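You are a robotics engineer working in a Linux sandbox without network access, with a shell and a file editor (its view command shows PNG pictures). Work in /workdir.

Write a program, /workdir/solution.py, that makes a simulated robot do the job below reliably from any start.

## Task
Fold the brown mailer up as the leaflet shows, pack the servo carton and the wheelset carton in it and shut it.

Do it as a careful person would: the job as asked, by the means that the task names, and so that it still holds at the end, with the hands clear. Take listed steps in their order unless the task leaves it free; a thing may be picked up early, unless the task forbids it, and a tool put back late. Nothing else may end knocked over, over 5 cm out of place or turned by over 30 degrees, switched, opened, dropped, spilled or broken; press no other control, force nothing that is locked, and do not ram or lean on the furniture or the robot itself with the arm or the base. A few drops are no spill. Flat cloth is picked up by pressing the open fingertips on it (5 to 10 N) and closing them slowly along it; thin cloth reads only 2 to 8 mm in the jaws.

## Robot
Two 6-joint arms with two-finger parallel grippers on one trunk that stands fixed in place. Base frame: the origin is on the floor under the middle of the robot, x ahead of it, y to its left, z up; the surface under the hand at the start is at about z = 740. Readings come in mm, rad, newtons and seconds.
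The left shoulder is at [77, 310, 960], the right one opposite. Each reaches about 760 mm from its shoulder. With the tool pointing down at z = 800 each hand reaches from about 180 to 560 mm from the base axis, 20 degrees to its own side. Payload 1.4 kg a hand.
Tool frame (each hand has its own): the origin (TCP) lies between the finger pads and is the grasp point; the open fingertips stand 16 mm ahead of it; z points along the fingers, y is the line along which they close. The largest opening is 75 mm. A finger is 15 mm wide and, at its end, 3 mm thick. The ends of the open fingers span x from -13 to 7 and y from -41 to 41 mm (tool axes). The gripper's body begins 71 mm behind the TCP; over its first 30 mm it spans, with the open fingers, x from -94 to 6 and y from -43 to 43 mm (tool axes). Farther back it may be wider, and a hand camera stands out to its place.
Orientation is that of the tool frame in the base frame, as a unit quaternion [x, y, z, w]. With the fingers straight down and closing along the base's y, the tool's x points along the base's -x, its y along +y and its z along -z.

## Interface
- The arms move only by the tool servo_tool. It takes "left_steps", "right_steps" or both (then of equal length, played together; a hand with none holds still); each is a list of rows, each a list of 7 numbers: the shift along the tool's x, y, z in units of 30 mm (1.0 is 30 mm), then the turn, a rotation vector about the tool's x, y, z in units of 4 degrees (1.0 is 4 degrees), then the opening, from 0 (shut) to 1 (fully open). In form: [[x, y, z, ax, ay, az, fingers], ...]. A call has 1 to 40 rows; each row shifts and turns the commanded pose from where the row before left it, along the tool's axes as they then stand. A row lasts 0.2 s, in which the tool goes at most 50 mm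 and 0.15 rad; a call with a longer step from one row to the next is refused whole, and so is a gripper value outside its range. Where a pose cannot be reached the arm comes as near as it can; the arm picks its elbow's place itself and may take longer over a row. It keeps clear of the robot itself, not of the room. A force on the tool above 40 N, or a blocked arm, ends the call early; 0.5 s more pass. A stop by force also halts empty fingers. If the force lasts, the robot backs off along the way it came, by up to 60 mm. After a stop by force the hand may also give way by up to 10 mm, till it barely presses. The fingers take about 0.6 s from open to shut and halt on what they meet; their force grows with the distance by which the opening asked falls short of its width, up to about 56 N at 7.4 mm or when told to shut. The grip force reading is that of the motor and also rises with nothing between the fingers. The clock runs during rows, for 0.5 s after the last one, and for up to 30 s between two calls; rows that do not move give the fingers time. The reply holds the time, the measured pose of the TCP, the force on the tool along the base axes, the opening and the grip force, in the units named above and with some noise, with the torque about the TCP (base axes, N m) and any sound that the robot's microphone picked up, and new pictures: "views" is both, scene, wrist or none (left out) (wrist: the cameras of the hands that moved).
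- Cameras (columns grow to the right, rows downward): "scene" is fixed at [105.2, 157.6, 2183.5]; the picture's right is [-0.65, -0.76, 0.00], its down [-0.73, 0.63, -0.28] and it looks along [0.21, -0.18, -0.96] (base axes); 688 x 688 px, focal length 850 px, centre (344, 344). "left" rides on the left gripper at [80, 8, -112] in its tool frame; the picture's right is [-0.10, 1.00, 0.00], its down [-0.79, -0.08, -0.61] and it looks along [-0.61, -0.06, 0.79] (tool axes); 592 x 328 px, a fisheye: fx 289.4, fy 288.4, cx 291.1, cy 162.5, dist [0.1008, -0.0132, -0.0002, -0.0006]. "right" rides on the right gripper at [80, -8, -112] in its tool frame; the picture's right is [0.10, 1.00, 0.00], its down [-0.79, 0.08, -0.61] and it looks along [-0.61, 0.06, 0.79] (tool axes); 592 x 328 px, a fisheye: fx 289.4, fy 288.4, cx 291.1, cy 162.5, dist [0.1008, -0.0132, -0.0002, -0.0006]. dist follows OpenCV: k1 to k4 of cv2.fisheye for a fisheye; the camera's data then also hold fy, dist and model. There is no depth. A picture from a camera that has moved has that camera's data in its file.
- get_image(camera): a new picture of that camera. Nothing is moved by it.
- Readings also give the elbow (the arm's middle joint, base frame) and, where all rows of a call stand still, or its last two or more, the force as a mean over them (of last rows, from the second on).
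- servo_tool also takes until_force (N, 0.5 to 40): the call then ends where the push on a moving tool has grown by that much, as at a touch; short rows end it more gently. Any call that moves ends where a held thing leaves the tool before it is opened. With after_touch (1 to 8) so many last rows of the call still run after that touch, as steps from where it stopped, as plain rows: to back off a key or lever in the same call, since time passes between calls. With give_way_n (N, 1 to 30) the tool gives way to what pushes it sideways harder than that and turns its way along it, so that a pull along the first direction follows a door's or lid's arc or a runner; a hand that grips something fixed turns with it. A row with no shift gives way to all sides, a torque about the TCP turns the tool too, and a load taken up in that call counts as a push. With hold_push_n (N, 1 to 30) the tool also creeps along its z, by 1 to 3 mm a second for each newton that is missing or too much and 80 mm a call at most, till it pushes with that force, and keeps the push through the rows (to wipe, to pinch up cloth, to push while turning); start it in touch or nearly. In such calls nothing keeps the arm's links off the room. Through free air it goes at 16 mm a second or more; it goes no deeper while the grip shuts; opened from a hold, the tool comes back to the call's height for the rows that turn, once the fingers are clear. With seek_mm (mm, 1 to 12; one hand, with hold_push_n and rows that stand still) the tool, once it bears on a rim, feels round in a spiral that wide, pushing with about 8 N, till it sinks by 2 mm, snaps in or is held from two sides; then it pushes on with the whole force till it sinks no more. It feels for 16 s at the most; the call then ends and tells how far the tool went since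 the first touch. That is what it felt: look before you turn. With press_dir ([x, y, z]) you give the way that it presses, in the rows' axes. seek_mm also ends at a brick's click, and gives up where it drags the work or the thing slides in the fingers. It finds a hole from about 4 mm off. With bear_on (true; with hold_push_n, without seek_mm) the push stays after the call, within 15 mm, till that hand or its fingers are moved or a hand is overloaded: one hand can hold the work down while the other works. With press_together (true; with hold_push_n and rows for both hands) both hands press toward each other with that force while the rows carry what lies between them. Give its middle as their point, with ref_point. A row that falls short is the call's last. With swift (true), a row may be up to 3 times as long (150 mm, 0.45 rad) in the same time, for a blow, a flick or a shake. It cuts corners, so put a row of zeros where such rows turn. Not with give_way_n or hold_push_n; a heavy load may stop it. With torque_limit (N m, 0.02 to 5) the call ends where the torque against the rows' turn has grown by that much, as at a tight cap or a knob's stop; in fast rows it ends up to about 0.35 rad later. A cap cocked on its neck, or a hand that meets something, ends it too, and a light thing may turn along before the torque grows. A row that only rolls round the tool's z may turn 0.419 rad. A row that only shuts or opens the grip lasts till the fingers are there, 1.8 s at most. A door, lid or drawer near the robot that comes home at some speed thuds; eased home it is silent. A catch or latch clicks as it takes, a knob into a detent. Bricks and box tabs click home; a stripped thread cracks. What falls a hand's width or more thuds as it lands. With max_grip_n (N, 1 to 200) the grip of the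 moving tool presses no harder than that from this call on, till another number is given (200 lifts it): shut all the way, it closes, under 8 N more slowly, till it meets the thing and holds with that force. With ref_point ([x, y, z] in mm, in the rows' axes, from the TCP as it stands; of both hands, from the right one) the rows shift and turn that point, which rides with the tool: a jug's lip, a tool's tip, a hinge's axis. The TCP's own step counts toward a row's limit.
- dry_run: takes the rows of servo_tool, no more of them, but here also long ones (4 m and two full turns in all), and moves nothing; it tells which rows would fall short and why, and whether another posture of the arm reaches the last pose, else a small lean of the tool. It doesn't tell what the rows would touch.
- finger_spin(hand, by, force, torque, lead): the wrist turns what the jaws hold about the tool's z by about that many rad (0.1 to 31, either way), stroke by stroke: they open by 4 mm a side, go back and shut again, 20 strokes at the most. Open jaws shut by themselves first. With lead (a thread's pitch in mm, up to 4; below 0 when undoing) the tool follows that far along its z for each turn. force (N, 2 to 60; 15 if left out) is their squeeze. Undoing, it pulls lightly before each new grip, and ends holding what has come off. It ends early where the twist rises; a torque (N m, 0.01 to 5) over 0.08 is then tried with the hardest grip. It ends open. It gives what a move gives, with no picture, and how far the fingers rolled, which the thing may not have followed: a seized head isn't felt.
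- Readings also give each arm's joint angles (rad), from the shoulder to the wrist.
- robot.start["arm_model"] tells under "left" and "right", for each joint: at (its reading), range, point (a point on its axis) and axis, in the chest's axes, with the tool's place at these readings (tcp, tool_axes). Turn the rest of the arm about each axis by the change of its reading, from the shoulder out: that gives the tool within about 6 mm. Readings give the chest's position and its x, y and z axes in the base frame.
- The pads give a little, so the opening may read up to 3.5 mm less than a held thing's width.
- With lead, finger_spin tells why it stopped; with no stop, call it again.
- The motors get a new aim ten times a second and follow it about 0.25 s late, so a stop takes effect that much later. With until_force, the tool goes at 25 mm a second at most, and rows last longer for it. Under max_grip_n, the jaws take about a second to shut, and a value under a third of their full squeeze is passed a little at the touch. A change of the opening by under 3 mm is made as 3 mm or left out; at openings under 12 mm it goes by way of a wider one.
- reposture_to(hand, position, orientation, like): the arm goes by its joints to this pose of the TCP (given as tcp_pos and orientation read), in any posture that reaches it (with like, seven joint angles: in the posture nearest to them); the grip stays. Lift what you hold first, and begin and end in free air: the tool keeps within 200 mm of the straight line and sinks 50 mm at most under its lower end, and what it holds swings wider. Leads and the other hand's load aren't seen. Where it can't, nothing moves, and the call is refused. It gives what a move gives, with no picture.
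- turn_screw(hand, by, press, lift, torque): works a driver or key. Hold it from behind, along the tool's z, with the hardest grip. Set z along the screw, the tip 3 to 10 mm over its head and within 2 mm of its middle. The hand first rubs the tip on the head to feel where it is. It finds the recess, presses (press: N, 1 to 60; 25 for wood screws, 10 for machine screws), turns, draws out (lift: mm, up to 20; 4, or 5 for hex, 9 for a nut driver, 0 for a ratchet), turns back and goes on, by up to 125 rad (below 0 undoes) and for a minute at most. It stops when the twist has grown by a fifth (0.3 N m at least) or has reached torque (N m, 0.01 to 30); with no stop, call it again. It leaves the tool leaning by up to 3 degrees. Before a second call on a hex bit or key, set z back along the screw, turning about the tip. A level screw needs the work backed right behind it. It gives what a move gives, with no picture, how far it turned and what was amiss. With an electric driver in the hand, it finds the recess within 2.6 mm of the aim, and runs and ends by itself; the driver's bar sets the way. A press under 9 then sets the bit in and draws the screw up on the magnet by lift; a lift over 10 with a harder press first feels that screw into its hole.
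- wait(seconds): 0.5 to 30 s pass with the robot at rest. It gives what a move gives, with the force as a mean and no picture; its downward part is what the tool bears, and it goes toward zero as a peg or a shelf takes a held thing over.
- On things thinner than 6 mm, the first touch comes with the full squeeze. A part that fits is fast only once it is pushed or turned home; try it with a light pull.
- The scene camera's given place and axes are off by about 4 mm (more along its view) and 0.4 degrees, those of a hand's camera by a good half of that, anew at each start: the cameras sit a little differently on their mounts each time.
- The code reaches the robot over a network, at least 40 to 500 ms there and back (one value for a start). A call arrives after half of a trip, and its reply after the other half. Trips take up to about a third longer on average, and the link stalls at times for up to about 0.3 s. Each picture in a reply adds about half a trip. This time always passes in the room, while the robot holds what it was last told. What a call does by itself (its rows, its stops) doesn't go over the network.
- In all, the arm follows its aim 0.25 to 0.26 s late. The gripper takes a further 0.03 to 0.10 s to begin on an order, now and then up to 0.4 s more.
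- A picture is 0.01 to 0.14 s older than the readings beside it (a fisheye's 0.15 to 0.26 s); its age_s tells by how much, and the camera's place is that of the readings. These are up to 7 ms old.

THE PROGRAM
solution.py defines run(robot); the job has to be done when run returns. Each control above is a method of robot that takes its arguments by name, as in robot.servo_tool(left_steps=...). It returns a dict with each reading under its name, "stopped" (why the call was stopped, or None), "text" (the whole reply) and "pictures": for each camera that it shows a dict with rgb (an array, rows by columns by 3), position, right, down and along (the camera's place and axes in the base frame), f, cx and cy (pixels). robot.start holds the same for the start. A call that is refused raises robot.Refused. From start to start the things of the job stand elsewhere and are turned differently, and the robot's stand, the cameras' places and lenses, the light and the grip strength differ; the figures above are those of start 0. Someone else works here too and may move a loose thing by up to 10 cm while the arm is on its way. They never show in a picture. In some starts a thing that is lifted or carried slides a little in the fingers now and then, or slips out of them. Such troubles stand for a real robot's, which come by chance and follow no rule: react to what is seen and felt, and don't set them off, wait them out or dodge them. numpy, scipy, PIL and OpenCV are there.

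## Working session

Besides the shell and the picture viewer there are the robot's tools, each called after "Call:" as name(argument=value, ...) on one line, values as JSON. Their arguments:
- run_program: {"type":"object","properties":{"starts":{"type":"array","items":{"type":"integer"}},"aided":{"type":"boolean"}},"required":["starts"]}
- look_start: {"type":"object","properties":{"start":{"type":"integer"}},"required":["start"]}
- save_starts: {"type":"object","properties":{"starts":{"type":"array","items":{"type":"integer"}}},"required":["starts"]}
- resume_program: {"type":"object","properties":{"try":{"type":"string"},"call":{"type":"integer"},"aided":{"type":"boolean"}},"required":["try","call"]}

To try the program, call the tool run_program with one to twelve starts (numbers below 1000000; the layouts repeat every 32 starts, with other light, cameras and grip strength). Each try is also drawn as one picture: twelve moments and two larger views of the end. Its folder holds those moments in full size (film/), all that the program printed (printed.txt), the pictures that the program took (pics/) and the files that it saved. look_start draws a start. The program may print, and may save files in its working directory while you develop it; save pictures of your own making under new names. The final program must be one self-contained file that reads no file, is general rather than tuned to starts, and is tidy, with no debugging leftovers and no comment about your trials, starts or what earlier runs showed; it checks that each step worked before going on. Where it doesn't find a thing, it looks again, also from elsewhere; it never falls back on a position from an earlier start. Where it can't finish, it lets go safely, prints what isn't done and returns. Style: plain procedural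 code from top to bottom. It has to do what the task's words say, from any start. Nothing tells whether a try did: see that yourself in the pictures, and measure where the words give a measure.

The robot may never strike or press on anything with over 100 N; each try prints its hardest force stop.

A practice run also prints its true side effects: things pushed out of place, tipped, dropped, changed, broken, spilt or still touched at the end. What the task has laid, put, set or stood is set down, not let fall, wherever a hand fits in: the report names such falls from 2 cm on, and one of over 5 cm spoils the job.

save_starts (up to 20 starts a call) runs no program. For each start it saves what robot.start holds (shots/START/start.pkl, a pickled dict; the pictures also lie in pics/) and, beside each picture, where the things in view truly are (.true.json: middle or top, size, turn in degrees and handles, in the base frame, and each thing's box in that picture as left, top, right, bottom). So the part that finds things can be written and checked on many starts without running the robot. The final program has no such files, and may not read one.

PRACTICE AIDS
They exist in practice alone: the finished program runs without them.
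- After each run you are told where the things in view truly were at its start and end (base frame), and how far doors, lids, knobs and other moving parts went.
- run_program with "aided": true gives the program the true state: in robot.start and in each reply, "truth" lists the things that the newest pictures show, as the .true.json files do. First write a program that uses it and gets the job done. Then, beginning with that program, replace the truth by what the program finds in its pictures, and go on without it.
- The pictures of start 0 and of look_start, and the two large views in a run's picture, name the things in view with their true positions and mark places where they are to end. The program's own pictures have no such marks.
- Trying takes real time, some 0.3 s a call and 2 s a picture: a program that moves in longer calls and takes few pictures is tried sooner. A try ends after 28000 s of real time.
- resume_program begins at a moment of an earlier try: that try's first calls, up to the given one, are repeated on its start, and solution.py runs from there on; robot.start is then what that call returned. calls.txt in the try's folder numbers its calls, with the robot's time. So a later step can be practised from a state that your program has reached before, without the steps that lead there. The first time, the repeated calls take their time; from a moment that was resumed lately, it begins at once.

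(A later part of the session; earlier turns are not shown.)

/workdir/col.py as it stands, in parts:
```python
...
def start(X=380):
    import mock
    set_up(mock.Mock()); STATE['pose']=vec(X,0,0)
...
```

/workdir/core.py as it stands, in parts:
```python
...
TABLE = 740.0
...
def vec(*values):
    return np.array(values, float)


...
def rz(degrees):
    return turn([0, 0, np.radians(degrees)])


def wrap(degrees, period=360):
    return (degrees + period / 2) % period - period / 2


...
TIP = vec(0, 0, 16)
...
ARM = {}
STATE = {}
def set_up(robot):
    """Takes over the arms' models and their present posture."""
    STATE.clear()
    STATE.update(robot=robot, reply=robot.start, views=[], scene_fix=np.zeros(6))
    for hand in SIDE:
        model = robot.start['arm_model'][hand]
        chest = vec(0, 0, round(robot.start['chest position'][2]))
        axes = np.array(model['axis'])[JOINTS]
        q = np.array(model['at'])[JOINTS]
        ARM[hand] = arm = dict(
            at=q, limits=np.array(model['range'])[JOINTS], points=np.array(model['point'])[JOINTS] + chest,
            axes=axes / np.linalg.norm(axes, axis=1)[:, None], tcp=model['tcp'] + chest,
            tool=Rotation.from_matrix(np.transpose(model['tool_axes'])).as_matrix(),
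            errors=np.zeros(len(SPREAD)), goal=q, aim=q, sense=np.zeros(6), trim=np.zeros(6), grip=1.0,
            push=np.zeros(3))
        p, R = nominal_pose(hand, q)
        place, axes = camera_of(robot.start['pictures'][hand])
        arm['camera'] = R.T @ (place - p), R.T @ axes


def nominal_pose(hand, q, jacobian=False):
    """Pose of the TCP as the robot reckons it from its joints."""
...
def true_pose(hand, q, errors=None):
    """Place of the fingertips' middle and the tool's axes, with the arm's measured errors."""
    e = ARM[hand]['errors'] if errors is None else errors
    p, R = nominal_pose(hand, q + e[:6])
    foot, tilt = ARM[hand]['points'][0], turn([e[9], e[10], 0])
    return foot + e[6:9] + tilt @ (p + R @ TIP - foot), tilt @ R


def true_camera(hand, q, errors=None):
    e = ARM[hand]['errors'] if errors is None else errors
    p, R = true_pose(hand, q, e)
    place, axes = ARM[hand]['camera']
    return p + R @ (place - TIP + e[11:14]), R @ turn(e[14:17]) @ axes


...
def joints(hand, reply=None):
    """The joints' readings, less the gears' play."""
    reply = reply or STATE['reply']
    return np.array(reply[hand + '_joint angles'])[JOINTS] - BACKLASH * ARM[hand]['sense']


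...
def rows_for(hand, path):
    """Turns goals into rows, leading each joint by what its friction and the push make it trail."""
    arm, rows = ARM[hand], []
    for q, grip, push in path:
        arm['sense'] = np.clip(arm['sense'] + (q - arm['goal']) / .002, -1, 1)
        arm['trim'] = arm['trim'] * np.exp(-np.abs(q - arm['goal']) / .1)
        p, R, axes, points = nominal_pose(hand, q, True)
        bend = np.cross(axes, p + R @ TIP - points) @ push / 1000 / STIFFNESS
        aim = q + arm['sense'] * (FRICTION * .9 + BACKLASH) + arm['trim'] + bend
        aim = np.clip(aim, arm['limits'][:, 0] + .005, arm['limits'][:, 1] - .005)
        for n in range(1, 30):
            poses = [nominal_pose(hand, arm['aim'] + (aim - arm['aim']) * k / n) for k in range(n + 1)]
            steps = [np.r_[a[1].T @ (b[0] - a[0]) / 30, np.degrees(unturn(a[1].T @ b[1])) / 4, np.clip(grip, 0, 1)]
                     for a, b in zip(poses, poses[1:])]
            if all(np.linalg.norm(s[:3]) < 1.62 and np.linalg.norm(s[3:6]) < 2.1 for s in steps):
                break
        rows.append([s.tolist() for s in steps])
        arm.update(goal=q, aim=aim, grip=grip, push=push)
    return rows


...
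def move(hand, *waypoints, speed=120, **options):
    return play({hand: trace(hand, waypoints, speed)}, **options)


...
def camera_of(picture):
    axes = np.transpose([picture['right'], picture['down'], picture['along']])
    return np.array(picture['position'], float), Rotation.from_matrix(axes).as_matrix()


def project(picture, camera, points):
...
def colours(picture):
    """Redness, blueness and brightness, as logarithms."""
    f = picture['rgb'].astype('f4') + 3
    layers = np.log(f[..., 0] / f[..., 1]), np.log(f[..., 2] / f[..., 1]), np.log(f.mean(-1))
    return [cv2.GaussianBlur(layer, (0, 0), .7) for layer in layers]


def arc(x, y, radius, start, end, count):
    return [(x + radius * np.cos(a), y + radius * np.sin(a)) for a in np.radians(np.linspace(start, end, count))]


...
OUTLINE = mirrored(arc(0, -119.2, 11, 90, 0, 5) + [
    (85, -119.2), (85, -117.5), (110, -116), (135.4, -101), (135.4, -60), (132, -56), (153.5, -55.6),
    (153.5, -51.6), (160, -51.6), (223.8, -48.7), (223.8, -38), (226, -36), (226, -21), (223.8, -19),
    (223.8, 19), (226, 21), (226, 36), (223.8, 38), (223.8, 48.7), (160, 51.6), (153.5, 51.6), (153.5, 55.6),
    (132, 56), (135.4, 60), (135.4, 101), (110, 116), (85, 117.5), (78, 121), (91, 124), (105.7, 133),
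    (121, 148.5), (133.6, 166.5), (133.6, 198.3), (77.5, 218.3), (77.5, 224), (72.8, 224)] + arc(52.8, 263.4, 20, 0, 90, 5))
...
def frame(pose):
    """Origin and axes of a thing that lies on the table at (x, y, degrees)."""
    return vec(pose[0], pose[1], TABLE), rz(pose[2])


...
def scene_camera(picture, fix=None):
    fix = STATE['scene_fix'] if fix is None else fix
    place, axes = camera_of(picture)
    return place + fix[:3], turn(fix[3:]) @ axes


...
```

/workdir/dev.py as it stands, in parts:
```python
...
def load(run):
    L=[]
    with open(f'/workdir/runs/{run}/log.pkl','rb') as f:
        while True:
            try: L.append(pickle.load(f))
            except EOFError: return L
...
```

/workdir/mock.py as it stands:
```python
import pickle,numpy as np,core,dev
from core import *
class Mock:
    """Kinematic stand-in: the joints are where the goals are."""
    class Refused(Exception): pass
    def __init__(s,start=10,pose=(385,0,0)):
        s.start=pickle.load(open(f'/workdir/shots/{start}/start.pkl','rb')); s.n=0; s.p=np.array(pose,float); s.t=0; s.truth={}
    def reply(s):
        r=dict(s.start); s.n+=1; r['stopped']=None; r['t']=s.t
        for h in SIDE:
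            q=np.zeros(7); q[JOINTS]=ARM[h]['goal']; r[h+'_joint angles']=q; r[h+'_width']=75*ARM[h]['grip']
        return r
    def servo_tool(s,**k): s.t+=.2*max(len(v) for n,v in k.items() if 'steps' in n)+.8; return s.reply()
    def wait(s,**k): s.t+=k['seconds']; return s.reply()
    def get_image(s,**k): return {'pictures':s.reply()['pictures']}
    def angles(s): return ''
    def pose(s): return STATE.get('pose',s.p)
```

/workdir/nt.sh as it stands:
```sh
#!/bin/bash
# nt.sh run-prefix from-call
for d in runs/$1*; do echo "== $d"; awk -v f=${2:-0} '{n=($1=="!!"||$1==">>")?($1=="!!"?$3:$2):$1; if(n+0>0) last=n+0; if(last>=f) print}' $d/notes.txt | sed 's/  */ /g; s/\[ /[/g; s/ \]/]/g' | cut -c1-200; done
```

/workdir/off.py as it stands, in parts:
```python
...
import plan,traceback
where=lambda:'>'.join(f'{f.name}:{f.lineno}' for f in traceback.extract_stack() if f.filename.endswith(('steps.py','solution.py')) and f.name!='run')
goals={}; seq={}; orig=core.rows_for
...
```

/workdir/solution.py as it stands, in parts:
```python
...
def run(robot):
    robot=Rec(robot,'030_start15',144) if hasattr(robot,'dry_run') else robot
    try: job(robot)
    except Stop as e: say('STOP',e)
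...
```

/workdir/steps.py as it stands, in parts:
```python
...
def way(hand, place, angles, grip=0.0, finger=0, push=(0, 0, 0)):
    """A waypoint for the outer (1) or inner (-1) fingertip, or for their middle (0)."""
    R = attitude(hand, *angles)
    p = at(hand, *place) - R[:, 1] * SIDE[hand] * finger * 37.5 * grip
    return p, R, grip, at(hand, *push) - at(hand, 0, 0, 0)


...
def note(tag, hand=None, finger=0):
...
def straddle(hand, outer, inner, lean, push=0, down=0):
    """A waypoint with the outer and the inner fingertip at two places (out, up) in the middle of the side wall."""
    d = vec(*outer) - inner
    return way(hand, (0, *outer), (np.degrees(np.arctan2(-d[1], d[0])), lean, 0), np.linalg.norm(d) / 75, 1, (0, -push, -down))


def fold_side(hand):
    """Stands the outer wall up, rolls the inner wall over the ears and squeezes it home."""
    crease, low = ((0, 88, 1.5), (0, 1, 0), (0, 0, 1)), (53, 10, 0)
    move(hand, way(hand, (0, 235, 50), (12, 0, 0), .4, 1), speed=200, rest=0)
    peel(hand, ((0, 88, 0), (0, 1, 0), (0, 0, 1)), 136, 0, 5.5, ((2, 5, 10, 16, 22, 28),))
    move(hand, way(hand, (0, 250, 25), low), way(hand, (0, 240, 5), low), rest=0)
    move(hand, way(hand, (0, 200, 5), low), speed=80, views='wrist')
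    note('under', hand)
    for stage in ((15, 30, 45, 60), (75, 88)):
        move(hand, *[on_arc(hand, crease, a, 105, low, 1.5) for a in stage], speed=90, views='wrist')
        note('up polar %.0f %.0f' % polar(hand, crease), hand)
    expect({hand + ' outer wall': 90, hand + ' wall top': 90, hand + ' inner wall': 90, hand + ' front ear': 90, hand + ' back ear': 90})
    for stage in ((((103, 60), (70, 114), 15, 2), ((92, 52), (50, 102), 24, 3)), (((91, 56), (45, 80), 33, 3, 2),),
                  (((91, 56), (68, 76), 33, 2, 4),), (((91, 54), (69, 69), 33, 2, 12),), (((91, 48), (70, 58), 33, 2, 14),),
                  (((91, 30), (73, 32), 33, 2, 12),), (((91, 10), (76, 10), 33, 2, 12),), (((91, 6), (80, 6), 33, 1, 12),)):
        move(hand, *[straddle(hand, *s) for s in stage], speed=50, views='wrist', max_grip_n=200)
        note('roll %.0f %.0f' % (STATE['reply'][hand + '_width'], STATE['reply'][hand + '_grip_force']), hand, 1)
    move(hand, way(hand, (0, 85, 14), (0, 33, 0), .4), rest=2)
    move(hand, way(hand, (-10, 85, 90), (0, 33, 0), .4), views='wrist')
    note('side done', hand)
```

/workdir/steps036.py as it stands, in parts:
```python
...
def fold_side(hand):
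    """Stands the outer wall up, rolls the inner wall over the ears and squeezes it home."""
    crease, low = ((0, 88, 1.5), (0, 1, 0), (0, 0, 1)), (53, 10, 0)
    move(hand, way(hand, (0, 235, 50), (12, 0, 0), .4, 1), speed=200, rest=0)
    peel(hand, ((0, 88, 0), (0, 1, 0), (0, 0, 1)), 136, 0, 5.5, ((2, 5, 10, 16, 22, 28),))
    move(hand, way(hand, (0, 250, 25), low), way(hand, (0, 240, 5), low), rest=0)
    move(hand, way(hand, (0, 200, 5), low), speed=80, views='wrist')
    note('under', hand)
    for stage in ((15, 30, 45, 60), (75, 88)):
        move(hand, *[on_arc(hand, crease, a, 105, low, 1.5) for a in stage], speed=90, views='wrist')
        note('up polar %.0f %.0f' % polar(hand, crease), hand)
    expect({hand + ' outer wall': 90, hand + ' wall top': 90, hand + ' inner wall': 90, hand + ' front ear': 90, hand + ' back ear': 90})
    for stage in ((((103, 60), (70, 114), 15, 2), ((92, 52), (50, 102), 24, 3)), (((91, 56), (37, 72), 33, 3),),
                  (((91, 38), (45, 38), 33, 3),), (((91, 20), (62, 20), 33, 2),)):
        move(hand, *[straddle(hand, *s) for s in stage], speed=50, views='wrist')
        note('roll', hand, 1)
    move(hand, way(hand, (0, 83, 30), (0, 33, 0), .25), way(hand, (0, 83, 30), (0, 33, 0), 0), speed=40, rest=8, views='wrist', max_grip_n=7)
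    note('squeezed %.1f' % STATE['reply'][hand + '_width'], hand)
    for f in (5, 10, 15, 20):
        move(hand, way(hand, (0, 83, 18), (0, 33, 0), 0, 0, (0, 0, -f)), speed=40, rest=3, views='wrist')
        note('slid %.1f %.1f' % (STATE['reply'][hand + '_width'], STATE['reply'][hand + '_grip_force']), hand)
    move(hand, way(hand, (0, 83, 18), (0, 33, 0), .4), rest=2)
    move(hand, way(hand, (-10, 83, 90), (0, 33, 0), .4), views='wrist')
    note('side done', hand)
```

```bash
cd /workdir && cp steps.py steps037.py && python3 - <<'E'
import re
s=open('core.py').read()
s=s.replace("push=np.zeros(3))\n        p, R = nominal_pose(hand, q)","push=np.zeros(3), bearing=TIP)\n        p, R = nominal_pose(hand, q)")
s=s.replace("bend = np.cross(axes, p + R @ TIP - points)","bend = np.cross(axes, p + R @ arm['bearing'] - points)")
open('core.py','w').write(s)
s=open('steps.py').read()
i=s.index("    for stage in ((((103, 60)")
s=s[:i]+'''    for stage in ((((103, 60), (70, 114), 15, 2), ((92, 52), (50, 102), 24, 3)), (((91, 56), (37, 72), 33, 3),),
                  (((91, 38), (45, 38), 33, 3),), (((91, 20), (62, 20), 33, 2),)):
        move(hand, *[straddle(hand, *s) for s in stage], speed=50, views='wrist')
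        note('roll', hand, 1)
    move(hand, way(hand, (27, 83, 12), (0, 38, 0), .3), way(hand, (27, 84, 10), (0, 38, 0), 0), speed=40, rest=8, views='wrist', max_grip_n=10)
    note('squeezed %.1f' % STATE['reply'][hand + '_width'], hand)
    ARM[hand]['bearing'] = vec(3, 0, -75)
    for lean, f in ((43, 2), (47, 4), (47, 10), (48, 16), (48, 22), (48, 28)):
        move(hand, way(hand, (27, 84, 9), (0, lean, 0), 0, 0, (0, 0, -f)), speed=40, rest=3, views='wrist')
        R = true_pose(hand, joints(hand))[1]
        note('palm %.1f %.1f lean %.1f' % (STATE['reply'][hand + '_width'], STATE['reply'][hand + '_grip_force'], np.degrees(np.arccos(-R[2, 2]))), hand)
    move(hand, way(hand, (27, 84, 12), (0, 42, 0), 0), way(hand, (27, 84, 12), (0, 40, 0), .4), rest=2)
    ARM[hand]['bearing'] = TIP
    move(hand, way(hand, (-10, 83, 90), (0, 33, 0), .4), views='wrist')
    note('side done', hand)
'''
open('steps.py','w').write(s)
E
python3 off.py 395,34,-73 | tail -22
python3 - <<'E'
import numpy as np
np.set_printoptions(precision=0,suppress=True,linewidth=200)
Z=np.load('/workdir/spheres.npy'); print(Z[Z[:,0]==0])
E
```

```text
55 HIT job:20>carry:260 l.arm:TF7@0/12
74 HIT job:25>fold_ears:275 l.fin:LFE0@14/15
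78 HIT job:25>fold_ears:275 l.fin:LBE0@4/14
79 HIT job:25>fold_ears:277 l.fin:LBE0@5/9
94 HIT job:28>fold_ears:275 r.fin:RFE0@14/15
98 HIT job:28>fold_ears:275 r.fin:RBE0@4/14
99 HIT job:28>fold_ears:277 r.fin:RBE0@5/9
117 GAP job:29>fold_side:331 9.9 tip/tool row 4/5
117 HIT job:29>fold_side:331 r.fin:ROW1@4/5
118 HIT job:29>fold_side:331 r.fin:ROW2@0/2
119 HIT job:29>fold_side:333 r.fin:ROW1@1/5 r.fin:RFE0@4/5 r.fin:RBE0@4/5 r.fin:RWT0@4/5 r.fin:RIW1@4/5
120 HIT job:29>fold_side:337 r.fin:RFE0@0/2 r.fin:RBE0@0/2 r.fin:RWT0@0/2 r.fin:RIW1@0/2 r.body:RWT5@1/2 r.body:RIW4@1/2
121 HIT job:29>fold_side:337 r.fin:RFE0@0/2 r.fin:RBE0@0/2 r.fin:RWT0@0/2 r.fin:RIW1@0/2 r.body:RFE3@1/2 r.body:ROW4@1/2 r.body:RWT1@1/2 r.body:RIW2@1/2
122 HIT job:29>fold_side:337 r.fin:RFE0@0/4 r.fin:RBE0@0/4 r.fin:RWT0@0/4 r.fin:RIW1@0/4 r.body:RFE3@0/4 r.body:ROW4@0/4 r.body:RWT1@0/4 r.body:RIW2@0/4
123 HIT job:29>fold_side:337 r.fin:RFE0@0/4 r.fin:RBE0@0/4 r.fin:RWT0@0/4 r.fin:RIW1@0/4 r.body:RFE2@2/4 r.body:ROW3@0/4 r.body:RWT0@1/4 r.body:RIW2@0/4
124 HIT job:29>fold_side:337 r.fin:RFE0@0/4 r.fin:RBE0@0/4 r.fin:RWT0@0/4 r.fin:RIW1@0/4 r.body:RFE2@0/4 r.body:ROW3@0/4 r.body:RWT0@0/4 r.body:RIW2@0/4
125 HIT job:29>fold_side:337 r.fin:RFE0@0/4 r.fin:RBE0@0/4 r.fin:RWT0@0/4 r.fin:RIW1@0/4 r.body:RFE2@0/4 r.body:ROW3@0/4 r.body:RWT0@0/4 r.body:RIW2@0/4
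126 HIT job:29>fold_side:340 r.fin:RFE0@0/7 r.fin:RBE0@0/7 r.fin:RWT0@0/7 r.fin:RIW1@0/7 r.body:RFE4@0/7 r.body:ROW4@0/7 r.body:RWT1@0/7 r.body:RIW3@0/7

t 266.2000000000001
[[   0.    1.   -2.   12.    8.    6.]
 [   0.    1.   -3.   10.  -20.    3.]
 [   0.    1.   -2.   11.  -52.    3.]
 [   0.    1.  -38.   15.  -44.    5.]
 [   0.    1.  -82.   10.  -49.    5.]
 [   0.   -1.   -3.   -8.   14.    4.]
 [   0.   -1.  -14.   -6.  -21.    4.]
 [   0.   -1.   -6.   -7.  -48.    4.]
 [   0.   -1.  -37.   -2.  -42.    3.]
 [   0.   -1.  -75.   -7.  -53.    3.]
 [   0.    0.  -81.  -23. -116.    5.]
 [   0.    0.  -99.  -49.  -59.    5.]
 [   0.    0.  -43.  -39. -117.    4.]
 [   0.    0.  -54.  -62.  -69.    3.]
 [   0.    0.   -2.  -31. -115.    3.]
 [   0.    0.   -9.  -64.  -69.    3.]
 [   0.    0.  -92.    6. -114.    3.]
 [   0.    0.  -97.   -4.  -78.    3.]
 [   0.    0.  -48.    1. -111.    4.]
 [   0.    0.  -47.    1.  -85.    4.]
 [   0.    0.   -7.   -6. -110.    4.]
 [   0.    0.   -5.    7.  -81.    4.]
 [   0.    0.  -90.   43. -113.    3.]
 [   0.    0.  -90.   43.  -71.    6.]
 [   0.    0.  -39.   37. -110.    5.]
 [   0.    0.  -52.   40.  -81.    3.]
 [   0.    0.   -5.   40. -112.    7.]
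 [   0.    0.   -5.   36.  -83.    7.]
 [   0.    0.  -78.   -4. -136.    7.]
 [   0.    0.  -37.   -2. -137.   13.]
 [   0.    0.    1.    5. -136.    5.]
 [   0.    0.   52.   -3. -144.    3.]
 [   0.    0.   98.    5. -140.    3.]
 [   0.    0.   91.  -11. -113.    3.]
 [   0.    0.  101.   27.  -96.    6.]]
```

Call:
resume_program(try="030_start15", call=144, aided=true)

```text
start 15: the program ran to its end; ended at 346 s after 14 calls; force stops 0; side effects: swap box front is still touched; picture: runs/038_start15/film.png
truly, at the start (base frame, mm): brown mailer middle [466.0, -48.0, 741.0], turned -102.0 degrees; servo carton middle [497.0, 254.0, 750.0], turned 159.0 degrees; brown mailer inside top [470.0, -49.0, 743.0], turned -102.0 degrees; wheelset carton middle [537.0, -374.0, 749.0], turned 172.0 degrees; brown mailer left front ear middle [407.0, 76.0, 741.0], turned to -0.0 degrees (shut 90.0, open 0.0); brown mailer front wall middle [382.0, -30.0, 741.0], turned to 0.0 degrees (shut 90.0, open 0.0); brown mailer left outer wall middle [492.0, 70.0, 741.0], turned to -0.0 degrees (shut 90.0, open 0.0); brown mailer left wall top middle [500.0, 105.0, 741.0], turned to 0.0 degrees (shut 90.0, open 0.0); brown mailer left inner wall middle [508.0, 139.0, 741.0], turned to 0.0 degrees (shut 90.0, open 0.0); brown mailer right front ear middle [360.0, -136.0, 741.0], turned to -0.0 degrees (shut 90.0, open 0.0); brown mailer left back ear middle [573.0, 40.0, 741.0], turned to 0.0 degrees (shut 90.0, open 0.0); brown mailer back wall middle [551.0, -67.0, 741.0], turned to -0.0 degrees (shut 90.0, open 0.0); brown mailer right outer wall middle [440.0, -167.0, 741.0], turned to -0.0 degrees (shut 90.0, open 0.0); brown mailer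 right inner wall middle [425.0, -236.0, 741.0], turned to 0.0 degrees (shut 90.0, open 0.0); brown mailer right wall top middle [433.0, -202.0, 741.0], turned to 0.0 degrees (shut 90.0, open 0.0); brown mailer right back ear middle [526.0, -173.0, 741.0], turned to 0.0 degrees (shut 90.0, open 0.0)
truly, at the end (base frame, mm): brown mailer middle [419.0, 1.0, 742.0], turned -89.0 degrees; servo carton middle [444.0, 307.0, 750.0], turned 126.0 degrees; brown mailer inside top [423.0, 1.0, 743.0], turned -89.0 degrees; wheelset carton middle [537.0, -374.0, 749.0], turned 172.0 degrees; brown mailer right wall top middle [421.0, -84.0, 808.0], turned to 71.1 degrees (shut 90.0, open 0.0); brown mailer left front ear middle [388.0, 89.0, 772.0], turned to 80.1 degrees (shut 90.0, open 0.0); brown mailer front wall middle [366.0, 0.0, 774.0], turned to 90.7 degrees (shut 90.0, open 0.0); brown mailer right inner wall middle [421.0, -81.0, 777.0], turned to 107.9 degrees (shut 90.0, open 0.0); brown mailer right front ear middle [391.0, -85.0, 772.0], turned to 89.5 degrees (shut 90.0, open 0.0); brown mailer right outer wall middle [421.0, -88.0, 774.0], turned to 89.9 degrees (shut 90.0, open 0.0); brown mailer right lid wing middle [486.0, -99.0, 858.0], turned to 1.5 degrees (shut 90.0, open 0.0); brown mailer right back ear middle [455.0, -84.0, 776.0], turned to 89.9 degrees (shut 90.0, open 0.0); brown mailer left back ear middle [454.0, 92.0, 776.0], turned to 75.3 degrees (shut 90.0, open 0.0); brown mailer left outer wall middle [417.0, 122.0, 742.0], turned to 0.2 degrees (shut 90.0, open 0.0); brown mailer lid middle [485.0, 2.0, 858.0], turned to 5.7 degrees (shut 90.0, open 0.0); brown mailer back wall middle [478.0, 2.0, 774.0], turned to 81.6 degrees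 (shut 90.0, open 0.0)
truly, parts that move: brown mailer left front ear turns from 90 (shut) to 0 (open) degrees: -0 at the start, -0 to 80.1 on the way, 80.1 at the end; brown mailer front wall turns from 90 (shut) to 0 (open) degrees: 0 at the start, 0 to 90.7 on the way, 90.7 at the end; brown mailer left outer wall turns from 90 (shut) to 0 (open) degrees: -0 at the start, -0 to 0.2 on the way, 0.2 at the end; brown mailer left wall top turns from 90 (shut) to 0 (open) degrees: 0 at the start, -0.1 to 0 on the way, -0.1 at the end; brown mailer left inner wall turns from 90 (shut) to 0 (open) degrees: 0 at the start, 0 to 0 on the way, 0 at the end; brown mailer right front ear turns from 90 (shut) to 0 (open) degrees: -0 at the start, -0 to 90 on the way, 89.5 at the end; brown mailer left back ear turns from 90 (shut) to 0 (open) degrees: 0 at the start, 0 to 75.4 on the way, 75.3 at the end; brown mailer back wall turns from 90 (shut) to 0 (open) degrees: -0 at the start, -0 to 81.6 on the way, 81.6 at the end
```

```bash
cd /workdir && ./nt.sh 038 144
```

```text
== runs/038_start15
144 ~ RFE=88 BW=77 ROW=72 RBE=84
144 313 up polar 88 107 r [-1.1 92.1 108.8] f [0.2 -0.5 -0.4] [417. -1. 0.] 
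145 ~ RFE=90 ROW=90 RIW=16 RWT=30 RBE=91
145 320 roll r [-6.1 87.5 57.2] f [2.6 -4.6 -1.9] [417. -1. 0.] 
146 ~ RIW=25 RWT=61 RBE=95
146 322 roll r [-2.4 85.7 58.4] f [1.7 -2.8 -2.1] [417. -1. 0.] 
147 ~ RIW=57 RWT=67 RBE=96
147 325 roll r [4.8 84.2 46.8] f [1.4 -3. -3.8] [418. 0. 0.] 
148 ~ RIW=93 RWT=60 RBE=93
148 326 roll r [8.6 84.5 32.3] f [1.4 -2.3 -4.] [418. 0. 0.] 
149 ~ RIW=113 RWT=56 RBE=90
149 329 squeezed 17.9 r [22.1 76.7 16.6] f [4.8 -0.2 -5.9] [419. 1. 1.] 
150 ~ BW=78
150 331 palm 18.7 11.6 lean 42.0 r [23.9 78.2 15.7] f [4. -0.2 -4.2] [419. 1. 1.] 
151 332 palm 17.9 7.7 lean 46.5 r [26.2 78.3 19.6] f [4.5 -0.5 -5.4] [419. 1. 1.] 
152 ~ RIW=112 RWT=60
152 334 palm 15.0 6.8 lean 47.3 r [27. 78.9 19.5] f [4.8 -0.4 -10.4] [419. 1. 1.] 
153 ~ BW=80 RWT=65
153 337 palm 11.4 6.2 lean 48.3 r [26.6 80.7 18.4] f [4.4 -0.1 -13.4] [419. 1. 1.] 
154 ~ RIW=111 RWT=69
154 340 palm 9.6 7.4 lean 47.7 r [22.7 84.1 13.] f [3.8 0.3 -16.3] [419. 1. 1.] 
155 ~ BW=81 RIW=108 RWT=72
155 342 palm 9.4 5.8 lean 47.4 r [21.2 84.9 10.9] f [3.9 0.7 -19.8] [419. 1. 1.] 
157 346 side done r [-7.6 82.7 91.5] f [-0.3 0.1 0.] [419. 1. 1.] 
158 346 side [419. 1. 1.] 
```

```bash
cd /workdir && sed -i "s/(48, 22), (48, 28)):/(48, 22), (48, 28), (52, 28), (56, 28), (60, 28), (60, 36)):/" steps.py && sed -i "s/'030_start15',144/'038_start15',155/" solution.py
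```

```text
(no output)
```

Call:
resume_program(try="038_start15", call=155, aided=true)

```text
start 15: the program ran to its end; ended at 362 s after 7 calls; force stops 3, the hardest at 42 N; side effects: swap box front is still touched; picture: runs/039_start15/film.png
truly, at the start (base frame, mm): brown mailer middle [466.0, -48.0, 741.0], turned -102.0 degrees; servo carton middle [497.0, 254.0, 750.0], turned 159.0 degrees; brown mailer inside top [470.0, -49.0, 743.0], turned -102.0 degrees; wheelset carton middle [537.0, -374.0, 749.0], turned 172.0 degrees; brown mailer left front ear middle [407.0, 76.0, 741.0], turned to -0.0 degrees (shut 90.0, open 0.0); brown mailer front wall middle [382.0, -30.0, 741.0], turned to 0.0 degrees (shut 90.0, open 0.0); brown mailer left outer wall middle [492.0, 70.0, 741.0], turned to -0.0 degrees (shut 90.0, open 0.0); brown mailer left wall top middle [500.0, 105.0, 741.0], turned to 0.0 degrees (shut 90.0, open 0.0); brown mailer left inner wall middle [508.0, 139.0, 741.0], turned to 0.0 degrees (shut 90.0, open 0.0); brown mailer right front ear middle [360.0, -136.0, 741.0], turned to -0.0 degrees (shut 90.0, open 0.0); brown mailer left back ear middle [573.0, 40.0, 741.0], turned to 0.0 degrees (shut 90.0, open 0.0); brown mailer back wall middle [551.0, -67.0, 741.0], turned to -0.0 degrees (shut 90.0, open 0.0); brown mailer right outer wall middle [440.0, -167.0, 741.0], turned to -0.0 degrees (shut 90.0, open 0.0); brown mailer right inner wall middle [425.0, -236.0, 741.0], turned to 0.0 degrees (shut 90.0, open 0.0); brown mailer right wall top middle [433.0, -202.0, 741.0], turned to 0.0 degrees (shut 90.0, open 0.0); brown mailer right back ear middle [526.0, -173.0, 741.0], turned to 0.0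 degrees (shut 90.0, open 0.0)
truly, at the end (base frame, mm): brown mailer middle [425.0, 3.0, 742.0], turned -89.0 degrees; servo carton middle [444.0, 307.0, 750.0], turned 126.0 degrees; brown mailer inside top [429.0, 3.0, 743.0], turned -89.0 degrees; wheelset carton middle [537.0, -374.0, 749.0], turned 172.0 degrees; brown mailer right wall top middle [426.0, -83.0, 807.0], turned to 89.3 degrees (shut 90.0, open 0.0); brown mailer left front ear middle [392.0, 91.0, 773.0], turned to 80.1 degrees (shut 90.0, open 0.0); brown mailer front wall middle [370.0, 2.0, 774.0], turned to 89.7 degrees (shut 90.0, open 0.0); brown mailer right front ear middle [396.0, -83.0, 773.0], turned to 89.5 degrees (shut 90.0, open 0.0); brown mailer right outer wall middle [426.0, -86.0, 774.0], turned to 89.6 degrees (shut 90.0, open 0.0); brown mailer right inner wall middle [426.0, -79.0, 775.0], turned to 90.0 degrees (shut 90.0, open 0.0); brown mailer right back ear middle [457.0, -82.0, 773.0], turned to 89.5 degrees (shut 90.0, open 0.0); brown mailer right lid wing middle [479.0, -98.0, 859.0], turned to 1.4 degrees (shut 90.0, open 0.0); brown mailer left back ear middle [455.0, 94.0, 774.0], turned to 75.3 degrees (shut 90.0, open 0.0); brown mailer left outer wall middle [422.0, 124.0, 742.0], turned to 0.3 degrees (shut 90.0, open 0.0); brown mailer back wall middle [480.0, 4.0, 774.0], turned to 87.9 degrees (shut 90.0, open 0.0); brown mailer lid middle [478.0, 3.0, 859.0], turned to 5.5 degrees (shut 90.0, open 0.0)
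truly, parts that move: brown mailer left front ear turns from 90 (shut) to 0 (open) degrees: -0 at the start, -0 to 80.1 on the way, 80.1 at the end; brown mailer front wall turns from 90 (shut) to 0 (open) degrees: 0 at the start, 0 to 91.2 on the way, 89.7 at the end; brown mailer left outer wall turns from 90 (shut) to 0 (open) degrees: -0 at the start, -0 to 0.3 on the way, 0.3 at the end; brown mailer left wall top turns from 90 (shut) to 0 (open) degrees: 0 at the start, -0.1 to 0 on the way, -0.1 at the end; brown mailer left inner wall turns from 90 (shut) to 0 (open) degrees: 0 at the start, 0 to 0 on the way, 0 at the end; brown mailer right front ear turns from 90 (shut) to 0 (open) degrees: -0 at the start, -0 to 90 on the way, 89.5 at the end; brown mailer left back ear turns from 90 (shut) to 0 (open) degrees: 0 at the start, 0 to 75.4 on the way, 75.3 at the end; brown mailer back wall turns from 90 (shut) to 0 (open) degrees: -0 at the start, -0 to 87.9 on the way, 87.9 at the end
```

```bash
cd /workdir && ./nt.sh 039 155
```

```text
== runs/039_start15
155 ~ BW=81 RIW=108 RWT=72
155 342 palm 9.4 5.8 lean 47.4 r [21.2 84.9 10.9] f [3.9 0.7 -19.8] [419. 1. 1.] 
156 ~ FW=91 BW=83 RIW=92 RWT=88
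 >> 156 ['heard: click, click']
156 348 palm 9.5 7.3 lean 50.9 r [22.6 84.2 13.7] f [3. 0.6 -16.9] [419. 1. 1.] 
157 ~ RIW=90 RWT=90
!! stopped 157 stopped in row 3 (right hand): the force on the tool passed its limit at 42 N (the readings are from after the
157 349 palm 9.8 7.5 lean 55.7 r [32.1 81.2 27.8] f [2.1 -0.5 -2.9] [419. 1. 1.] 
158 ~ BW=88
!! stopped 158 stopped in row 17 (right hand): the force on the tool passed its limit at 40 N (the readings are from after th
158 353 palm 9.6 7.1 lean 61.7 r [35.5 79.8 35.] f [2.6 -0.6 -2.8] [420. 1. 1.] 
!! stopped 159 stopped in row 19 (right hand): the force on the tool passed its limit at 41 N (the readings are from after th
159 358 palm 9.8 7.5 lean 63.2 r [36. 79.7 36.1] f [-0.5 0.8 0.4] [420. 1. 1.] 
160 ~ FW=90
161 362 side done r [-15.1 83.2 80.1] f [0.1 0.4 1.3] [425. 3. 1.] 
162 362 side [425. 3. 1.] 
```

```bash
cd /workdir && python3 - <<'E'
import pickle,cv2,numpy as np,json,glob
import core,sight
T=[]
for k in (0,2,5,9,15,20,26,30):
    s=pickle.load(open(f'shots/{k}/start.pkl','rb')); p=s['pictures']['scene']
    X,Y=np.mgrid[860:100:-3.5,700:-700:-3.5]
    uv=core.project(p,core.camera_of(p),np.dstack([X,Y,X*0+740])).astype('f4')
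    T.append(cv2.remap(p['rgb'][...,::-1].copy(),uv[...,0],uv[...,1],1))
cv2.imwrite('v/a.png',np.vstack([np.hstack(T[i:i+4]) for i in (0,4)]))
f=glob.glob('shots/2/**/*scene*.true.json',recursive=True)[0]
J=json.load(open(f)); J=J if isinstance(J,list) else J.get('things',J)
for x in J:
    if 'mailer ' not in x['name']: print(x)
E
```

```text
{'name': 'brown mailer', 'centre': [355.0, 48.0, 741.0], 'size': [176.0, 108.0, 3.0], 'yaw': -126.0, 'tilt': 0, 'foot_top_z': [740.0, 743.0], 'box': [290, 335, 363, 428]}
{'name': 'servo carton', 'centre': [379.0, 344.0, 750.0], 'size': [72.0, 44.0, 20.0], 'yaw': -70.0, 'tilt': 0, 'foot_top_z': [740.0, 760.0], 'box': [202, 286, 240, 314]}
{'name': 'wheelset carton', 'centre': [441.0, -266.0, 749.0], 'size': [80.0, 38.0, 19.0], 'yaw': 87.0, 'tilt': 0, 'foot_top_z': [740.0, 759.0], 'box': [450, 407, 493, 443]}
```

View /workdir/v/a.png

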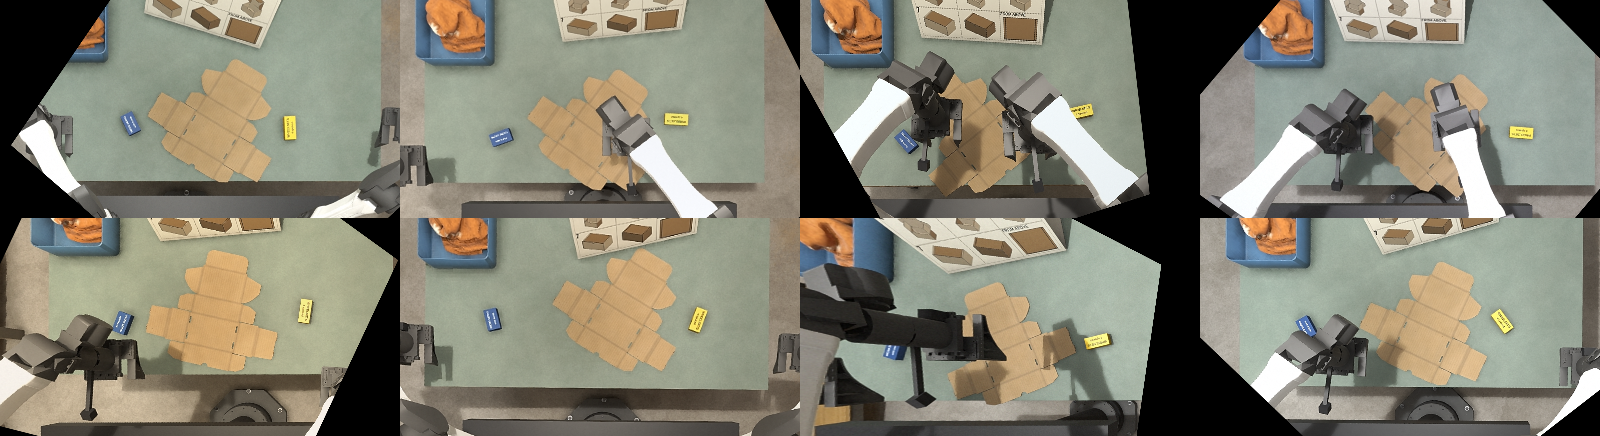

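```bash
cd /workdir && cp sight.py sight_v1.py && cat > sight.py <<'E'
from core import *
from scipy.optimize import least_squares

# ---------------------------------------------------------------- finding things

CARTONS = {'servo carton': vec(72, 44, 20), 'wheelset carton': vec(80, 38, 19)}


def snap(*names):
    """New pictures, each with its camera's true pose and its colours less the table's."""
    return [as_view(name, STATE['robot'].get_image(camera=name)['pictures'][name]) for name in names]


def as_view(name, picture):
    camera = scene_camera(picture) if name == 'scene' else true_camera(name, joints(name))
    tones = np.dstack(colours(picture))
    X, Y = np.mgrid[340:700:8, -460:460:8]
    uv = project(picture, camera, np.dstack([X, Y, X * 0 + TABLE]).reshape(-1, 3)).astype(int)
    uv = uv[((uv >= 0) & (uv < tones.shape[1::-1])).all(1)]
    samples = np.vstack([tones[uv[:, 1], uv[:, 0]], tones[0, :1]])
    samples = samples[samples[:, 2] >= np.median(samples[:, 2]) - .7]
    table = np.median(samples[samples[:, 0] <= np.percentile(samples[:, 0], 50)], 0)
    return dict(picture=picture, camera=camera, tones=tones - table.astype('f4'))


def top_view(view, step):
    """A view's tones on the table's plane; rows run along x from 100, columns along y from -700."""
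    X, Y = np.mgrid[100:860:step, -700:700:step]
    uv = project(view['picture'], view['camera'], np.dstack([X, Y, X * 0 + TABLE])).astype('f4')
    return cv2.remap(view['tones'], uv[..., 0], uv[..., 1], cv2.INTER_LINEAR, borderValue=(9, 9, 9)).transpose(2, 0, 1)


def on_table(view, points):
    """Where the camera's rays through these points meet the table."""
    eye = view['camera'][0]
    return eye[:2] + (points - eye)[..., :2] * (eye[2] - TABLE) / np.maximum(eye[2] - points[..., 2:], 10)


def is_card(red, blue):
    return (np.abs(red - .25) < .13) & (np.abs(blue + .23) < .16)


def is_table(red, blue, light):
    return (np.abs(red) < .07) & (np.abs(blue) < .1) & (np.abs(light + .3) < .55)


def find_blank(view):
    """Rough pose of the flat blank and the share of it that shows."""
    red, blue, light = top_view(view, 5)
    card = is_card(red, blue).astype('f4')
    evidence = cv2.copyMakeBorder(card - is_table(red, blue, light), 40, 40, 40, 40, cv2.BORDER_CONSTANT, value=0)
    best = (0, None)
    for angle in range(-180, 180, 4):
        shape = np.zeros((127, 127), 'f4')
        cv2.fillPoly(shape, [np.int32(np.round((OUTLINE @ rz(angle)[:2, :2].T)[:, ::-1] / 5 + 63))], 1)
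        pattern = 2 * shape - cv2.dilate(shape, np.ones((7, 7)))
        _, score, _, (column, row) = cv2.minMaxLoc(cv2.matchTemplate(evidence, pattern / np.abs(pattern).sum(), cv2.TM_CCORR))
        if score > best[0]:
            best = score, vec(100 + 5 * (row + 23), -700 + 5 * (column + 23), angle)
    return best[::-1]


def find_table_edge(view):
    """The x of the table's near edge."""
    table = is_table(*top_view(view, 2)[:, :150, 150:550])
    return 100 + 2 * (np.argmax((table[6:] & table[4:-2] & ~table[1:-5] & ~table[:-6]).sum(1)) + 3.0)


def carton_patches(view, name):
    """Outlines, on the table's plane, of the patches that have a carton's colour."""
    red, blue, light = top_view(view, 1.5)
    mask = (blue > .2) & (blue < 2) & (red < -.03) if name == 'servo carton' else (blue < -.5) & (red < .36)
    mask = cv2.morphologyEx(mask.astype('u1'), cv2.MORPH_CLOSE, np.ones((7, 7)))
    mask = cv2.morphologyEx(mask, cv2.MORPH_OPEN, np.ones((3, 3)))
    outlines = [np.float32(c[:, 0, ::-1] * 1.5 + [100, -700]) for c in cv2.findContours(mask, cv2.RETR_EXTERNAL, cv2.CHAIN_APPROX_NONE)[0]]
    return [outline for outline in outlines if 300 < cv2.contourArea(outline) < 12000]


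def find_carton(name, views):
    """A carton's pose and its size as it lies, from the view that shows it best, or None."""
    rays = np.transpose(arc(0, 0, 1, 0, 345, 24))
    corners = np.array([(x, y, z) for x in (-.5, .5) for y in (-.5, .5) for z in (0, 1)])
    best = (3.5, None)
    for view in views:
        for outline in carton_patches(view, name):
            box = cv2.boxPoints(cv2.minAreaRect(outline))
            long = max(np.diff(box[:3], axis=0), key=np.linalg.norm)
            for doubt, order in ((0, [0, 1, 2]), (1, [0, 2, 1]), (1.5, [1, 2, 0])):
                size = CARTONS[name][order]

                def misfit(pose):
                    origin, axes = frame(pose)
                    return (on_table(view, origin + corners * size @ axes.T) @ rays).max(0) - (outline @ rays).max(0) - .5

                for spin in (0, 60, 120):
                    fit = least_squares(misfit, [*box.mean(0), np.degrees(np.arctan2(long[1], long[0])) + spin], max_nfev=12)
                    if doubt + fit.fun.std() + abs(fit.fun.mean()) < best[0]:
                        best = doubt + fit.fun.std() + abs(fit.fun.mean()), (fit.x, size)
    STATE['carton_fit'] = best[0]
    return best[1]
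E
cat > tc.py <<'E'
import pickle,json,glob,time,dev
from sight import *
import mock
for k in range(32):
    m=mock.Mock(k); set_up(m); out=[]
    f=glob.glob(f'shots/{k}/**/*scene*.true.json',recursive=True)[0]
    J=json.load(open(f)); J={x['name']:x for x in (J if isinstance(J,list) else J.get('things',J))}
    for name in CARTONS:
        for cam in ('scene','left' if name[0]=='s' else 'right'):
            t=time.time(); v=as_view(cam,m.start['pictures'][cam]); r=find_carton(name,[v])
            if r is None: out.append(f'{cam[0]}:None'); continue
            if name not in J: out.append(f'{cam[0]}:?{r[0]}'); continue
            e=r[0]-[*J[name]['centre'][:2],J[name]['yaw']]; e[2]=wrap(e[2],180)
            out.append(f"{cam[0]}:{e.round().astype(int).tolist()} {STATE['carton_fit']:.1f}{'' if r[1][2]<25 else ' EDGE'}")
    print(k,' | '.join(out))
print(time.time()-t)
E
python3 tc.py
```

```text
0 s:[10, 1, 0] 2.4 | l:[1, 6, 0] 3.1 | s:[8, 0, 1] 2.9 | r:None
1 s:None | l:[-16, 2, 4] 2.6 | s:[-4, -5, 0] 1.8 | r:[-7, -15, -4] 2.3
2 s:[1, 0, 0] 2.8 | l:[-8, -2, -3] 3.4 | s:None | r:None
3 s:[13, 1, 1] 1.9 | l:None | s:[11, -1, 0] 1.8 | r:None
4 s:None | l:[-1, -3, 2] 2.9 | s:[3, 6, -1] 2.8 | r:None
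5 s:[-7, 0, -1] 2.6 | l:[1, -10, 0] 3.1 | s:None | r:None
6 s:[-5, 19, 0] 2.1 | l:None | s:[-6, 10, 0] 2.4 | r:None
7 s:[14, -13, -1] 1.5 | l:None | s:None | r:None
8 s:None | l:[7, -26, 2] 1.2 | s:[-4, -1, -3] 2.9 | r:None
9 s:None | l:[0, -12, 2] 2.5 | s:[-8, -2, 0] 2.9 | r:None
10 s:None | l:None | s:None | r:None
11 s:None | l:[11, -24, 2] 3.3 | s:[4, 3, -1] 2.6 | r:None
12 s:None | l:[15, -19, -3] 3.0 | s:[-3, 4, -2] 3.3 | r:None
13 s:[-4, -7, -1] 1.6 | l:None | s:None | r:None
14 s:[-10, 2, 0] 1.7 | l:[-12, -14, 0] 2.7 | s:None | r:None
15 s:[-7, 2, 2] 3.0 EDGE | l:None | s:None | r:None
16 s:[3, 2, -2] 1.3 | l:None | s:[2, -2, -2] 1.9 | r:None
17 s:[9, 9, 0] 2.1 | l:None | s:None | r:None
18 s:None | l:[22, 13, 6] 2.5 | s:[-3, 3, 0] 2.8 | r:None
19 s:None | l:[0, -1, 3] 1.9 | s:[6, 11, 0] 3.2 | r:[10, -9, 2] 2.2
20 s:[1, -5, -3] 1.8 | l:None | s:[-7, -7, 2] 2.9 | r:None
21 s:None | l:None | s:None | r:None
22 s:[-5, 3, 4] 3.2 EDGE | l:[-9, 0, 4] 3.4 | s:None | r:None
23 s:[-3, 6, 1] 1.9 | l:[13, 8, 0] 2.7 | s:None | r:None
24 s:None | l:[12, -20, -3] 1.9 | s:None | r:None
25 s:[-3, -7, 2] 2.1 | l:None | s:[-5, -5, 1] 2.4 | r:None
26 s:None | l:[15, -1, 0] 3.0 | s:[2, 0, 2] 2.6 | r:[-2, 0, -1] 3.0
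27 s:None | l:None | s:[-1, -2, 1] 2.9 | r:[3, 16, -3] 2.1
28 s:None | l:[-8, 5, 1] 3.4 | s:None | r:None
29 s:None | l:[13, -3, 0] 2.0 | s:None | r:None
30 s:None | l:None | s:None | r:None
31 s:None | l:[12, -6, 3] 2.3 | s:[-14, -7, 0] 1.7 | r:None
0.045848846435546875
```

```bash
cd /workdir && cat > tc2.py <<'E'
import dev,mock
from sight import *
T=[]
for k in (0,2,5,10,17,22,24,30):
    m=mock.Mock(k); set_up(m); v=as_view('scene',m.start['pictures']['scene']); row=[]
    import json,glob
    J=json.load(open(glob.glob(f'shots/{k}/**/*scene*.true.json',recursive=True)[0])); J={x['name']:x for x in (J if isinstance(J,list) else J.get('things',J))}
    for name in CARTONS:
        if name not in J: row.append(np.zeros((200,200,3),'u1')); continue
        c=J[name]['centre']; X,Y=np.mgrid[c[0]-70:c[0]+70:.7,c[1]-70:c[1]+70:.7][:,:200,:200]
        uv=project(v['picture'],v['camera'],np.dstack([X,Y,X*0+740])).astype('f4')
        im=cv2.remap(v['picture']['rgb'][...,::-1].copy(),uv[...,0],uv[...,1],1)
        for o in carton_patches(v,name):
            P=((o-[c[0]-70,c[1]-70])/.7)[:,::-1]; cv2.polylines(im,[np.int32(P)],1,(0,0,255),1)
            print(k,name,np.array(cv2.minAreaRect(o)[1]))
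        row.append(im)
    T.append(np.vstack(row))
cv2.imwrite('v/a.png',np.hstack(T))
E
python3 tc2.py
```

```text
0 servo carton [ 98.5 229.7]
0 servo carton [76.5 47. ]
0 wheelset carton [84.5 43. ]
2 servo carton [48.1 77.5]
2 wheelset carton [81.1 37.6]
5 servo carton [81.8 47.6]
5 wheelset carton [42.3 72.4]
10 servo carton [53.9 75.7]
10 wheelset carton [40.6 84.1]
17 servo carton [214.5 109.5]
17 servo carton [80.  46.9]
17 wheelset carton [78.5 38.1]
22 servo carton [47.7 74.5]
22 wheelset carton [39.1 85. ]
24 servo carton [46.4 44.8]
24 wheelset carton [84.7 41.8]
30 servo carton [78.4 53.2]
30 wheelset carton [81.3 38.7]
```

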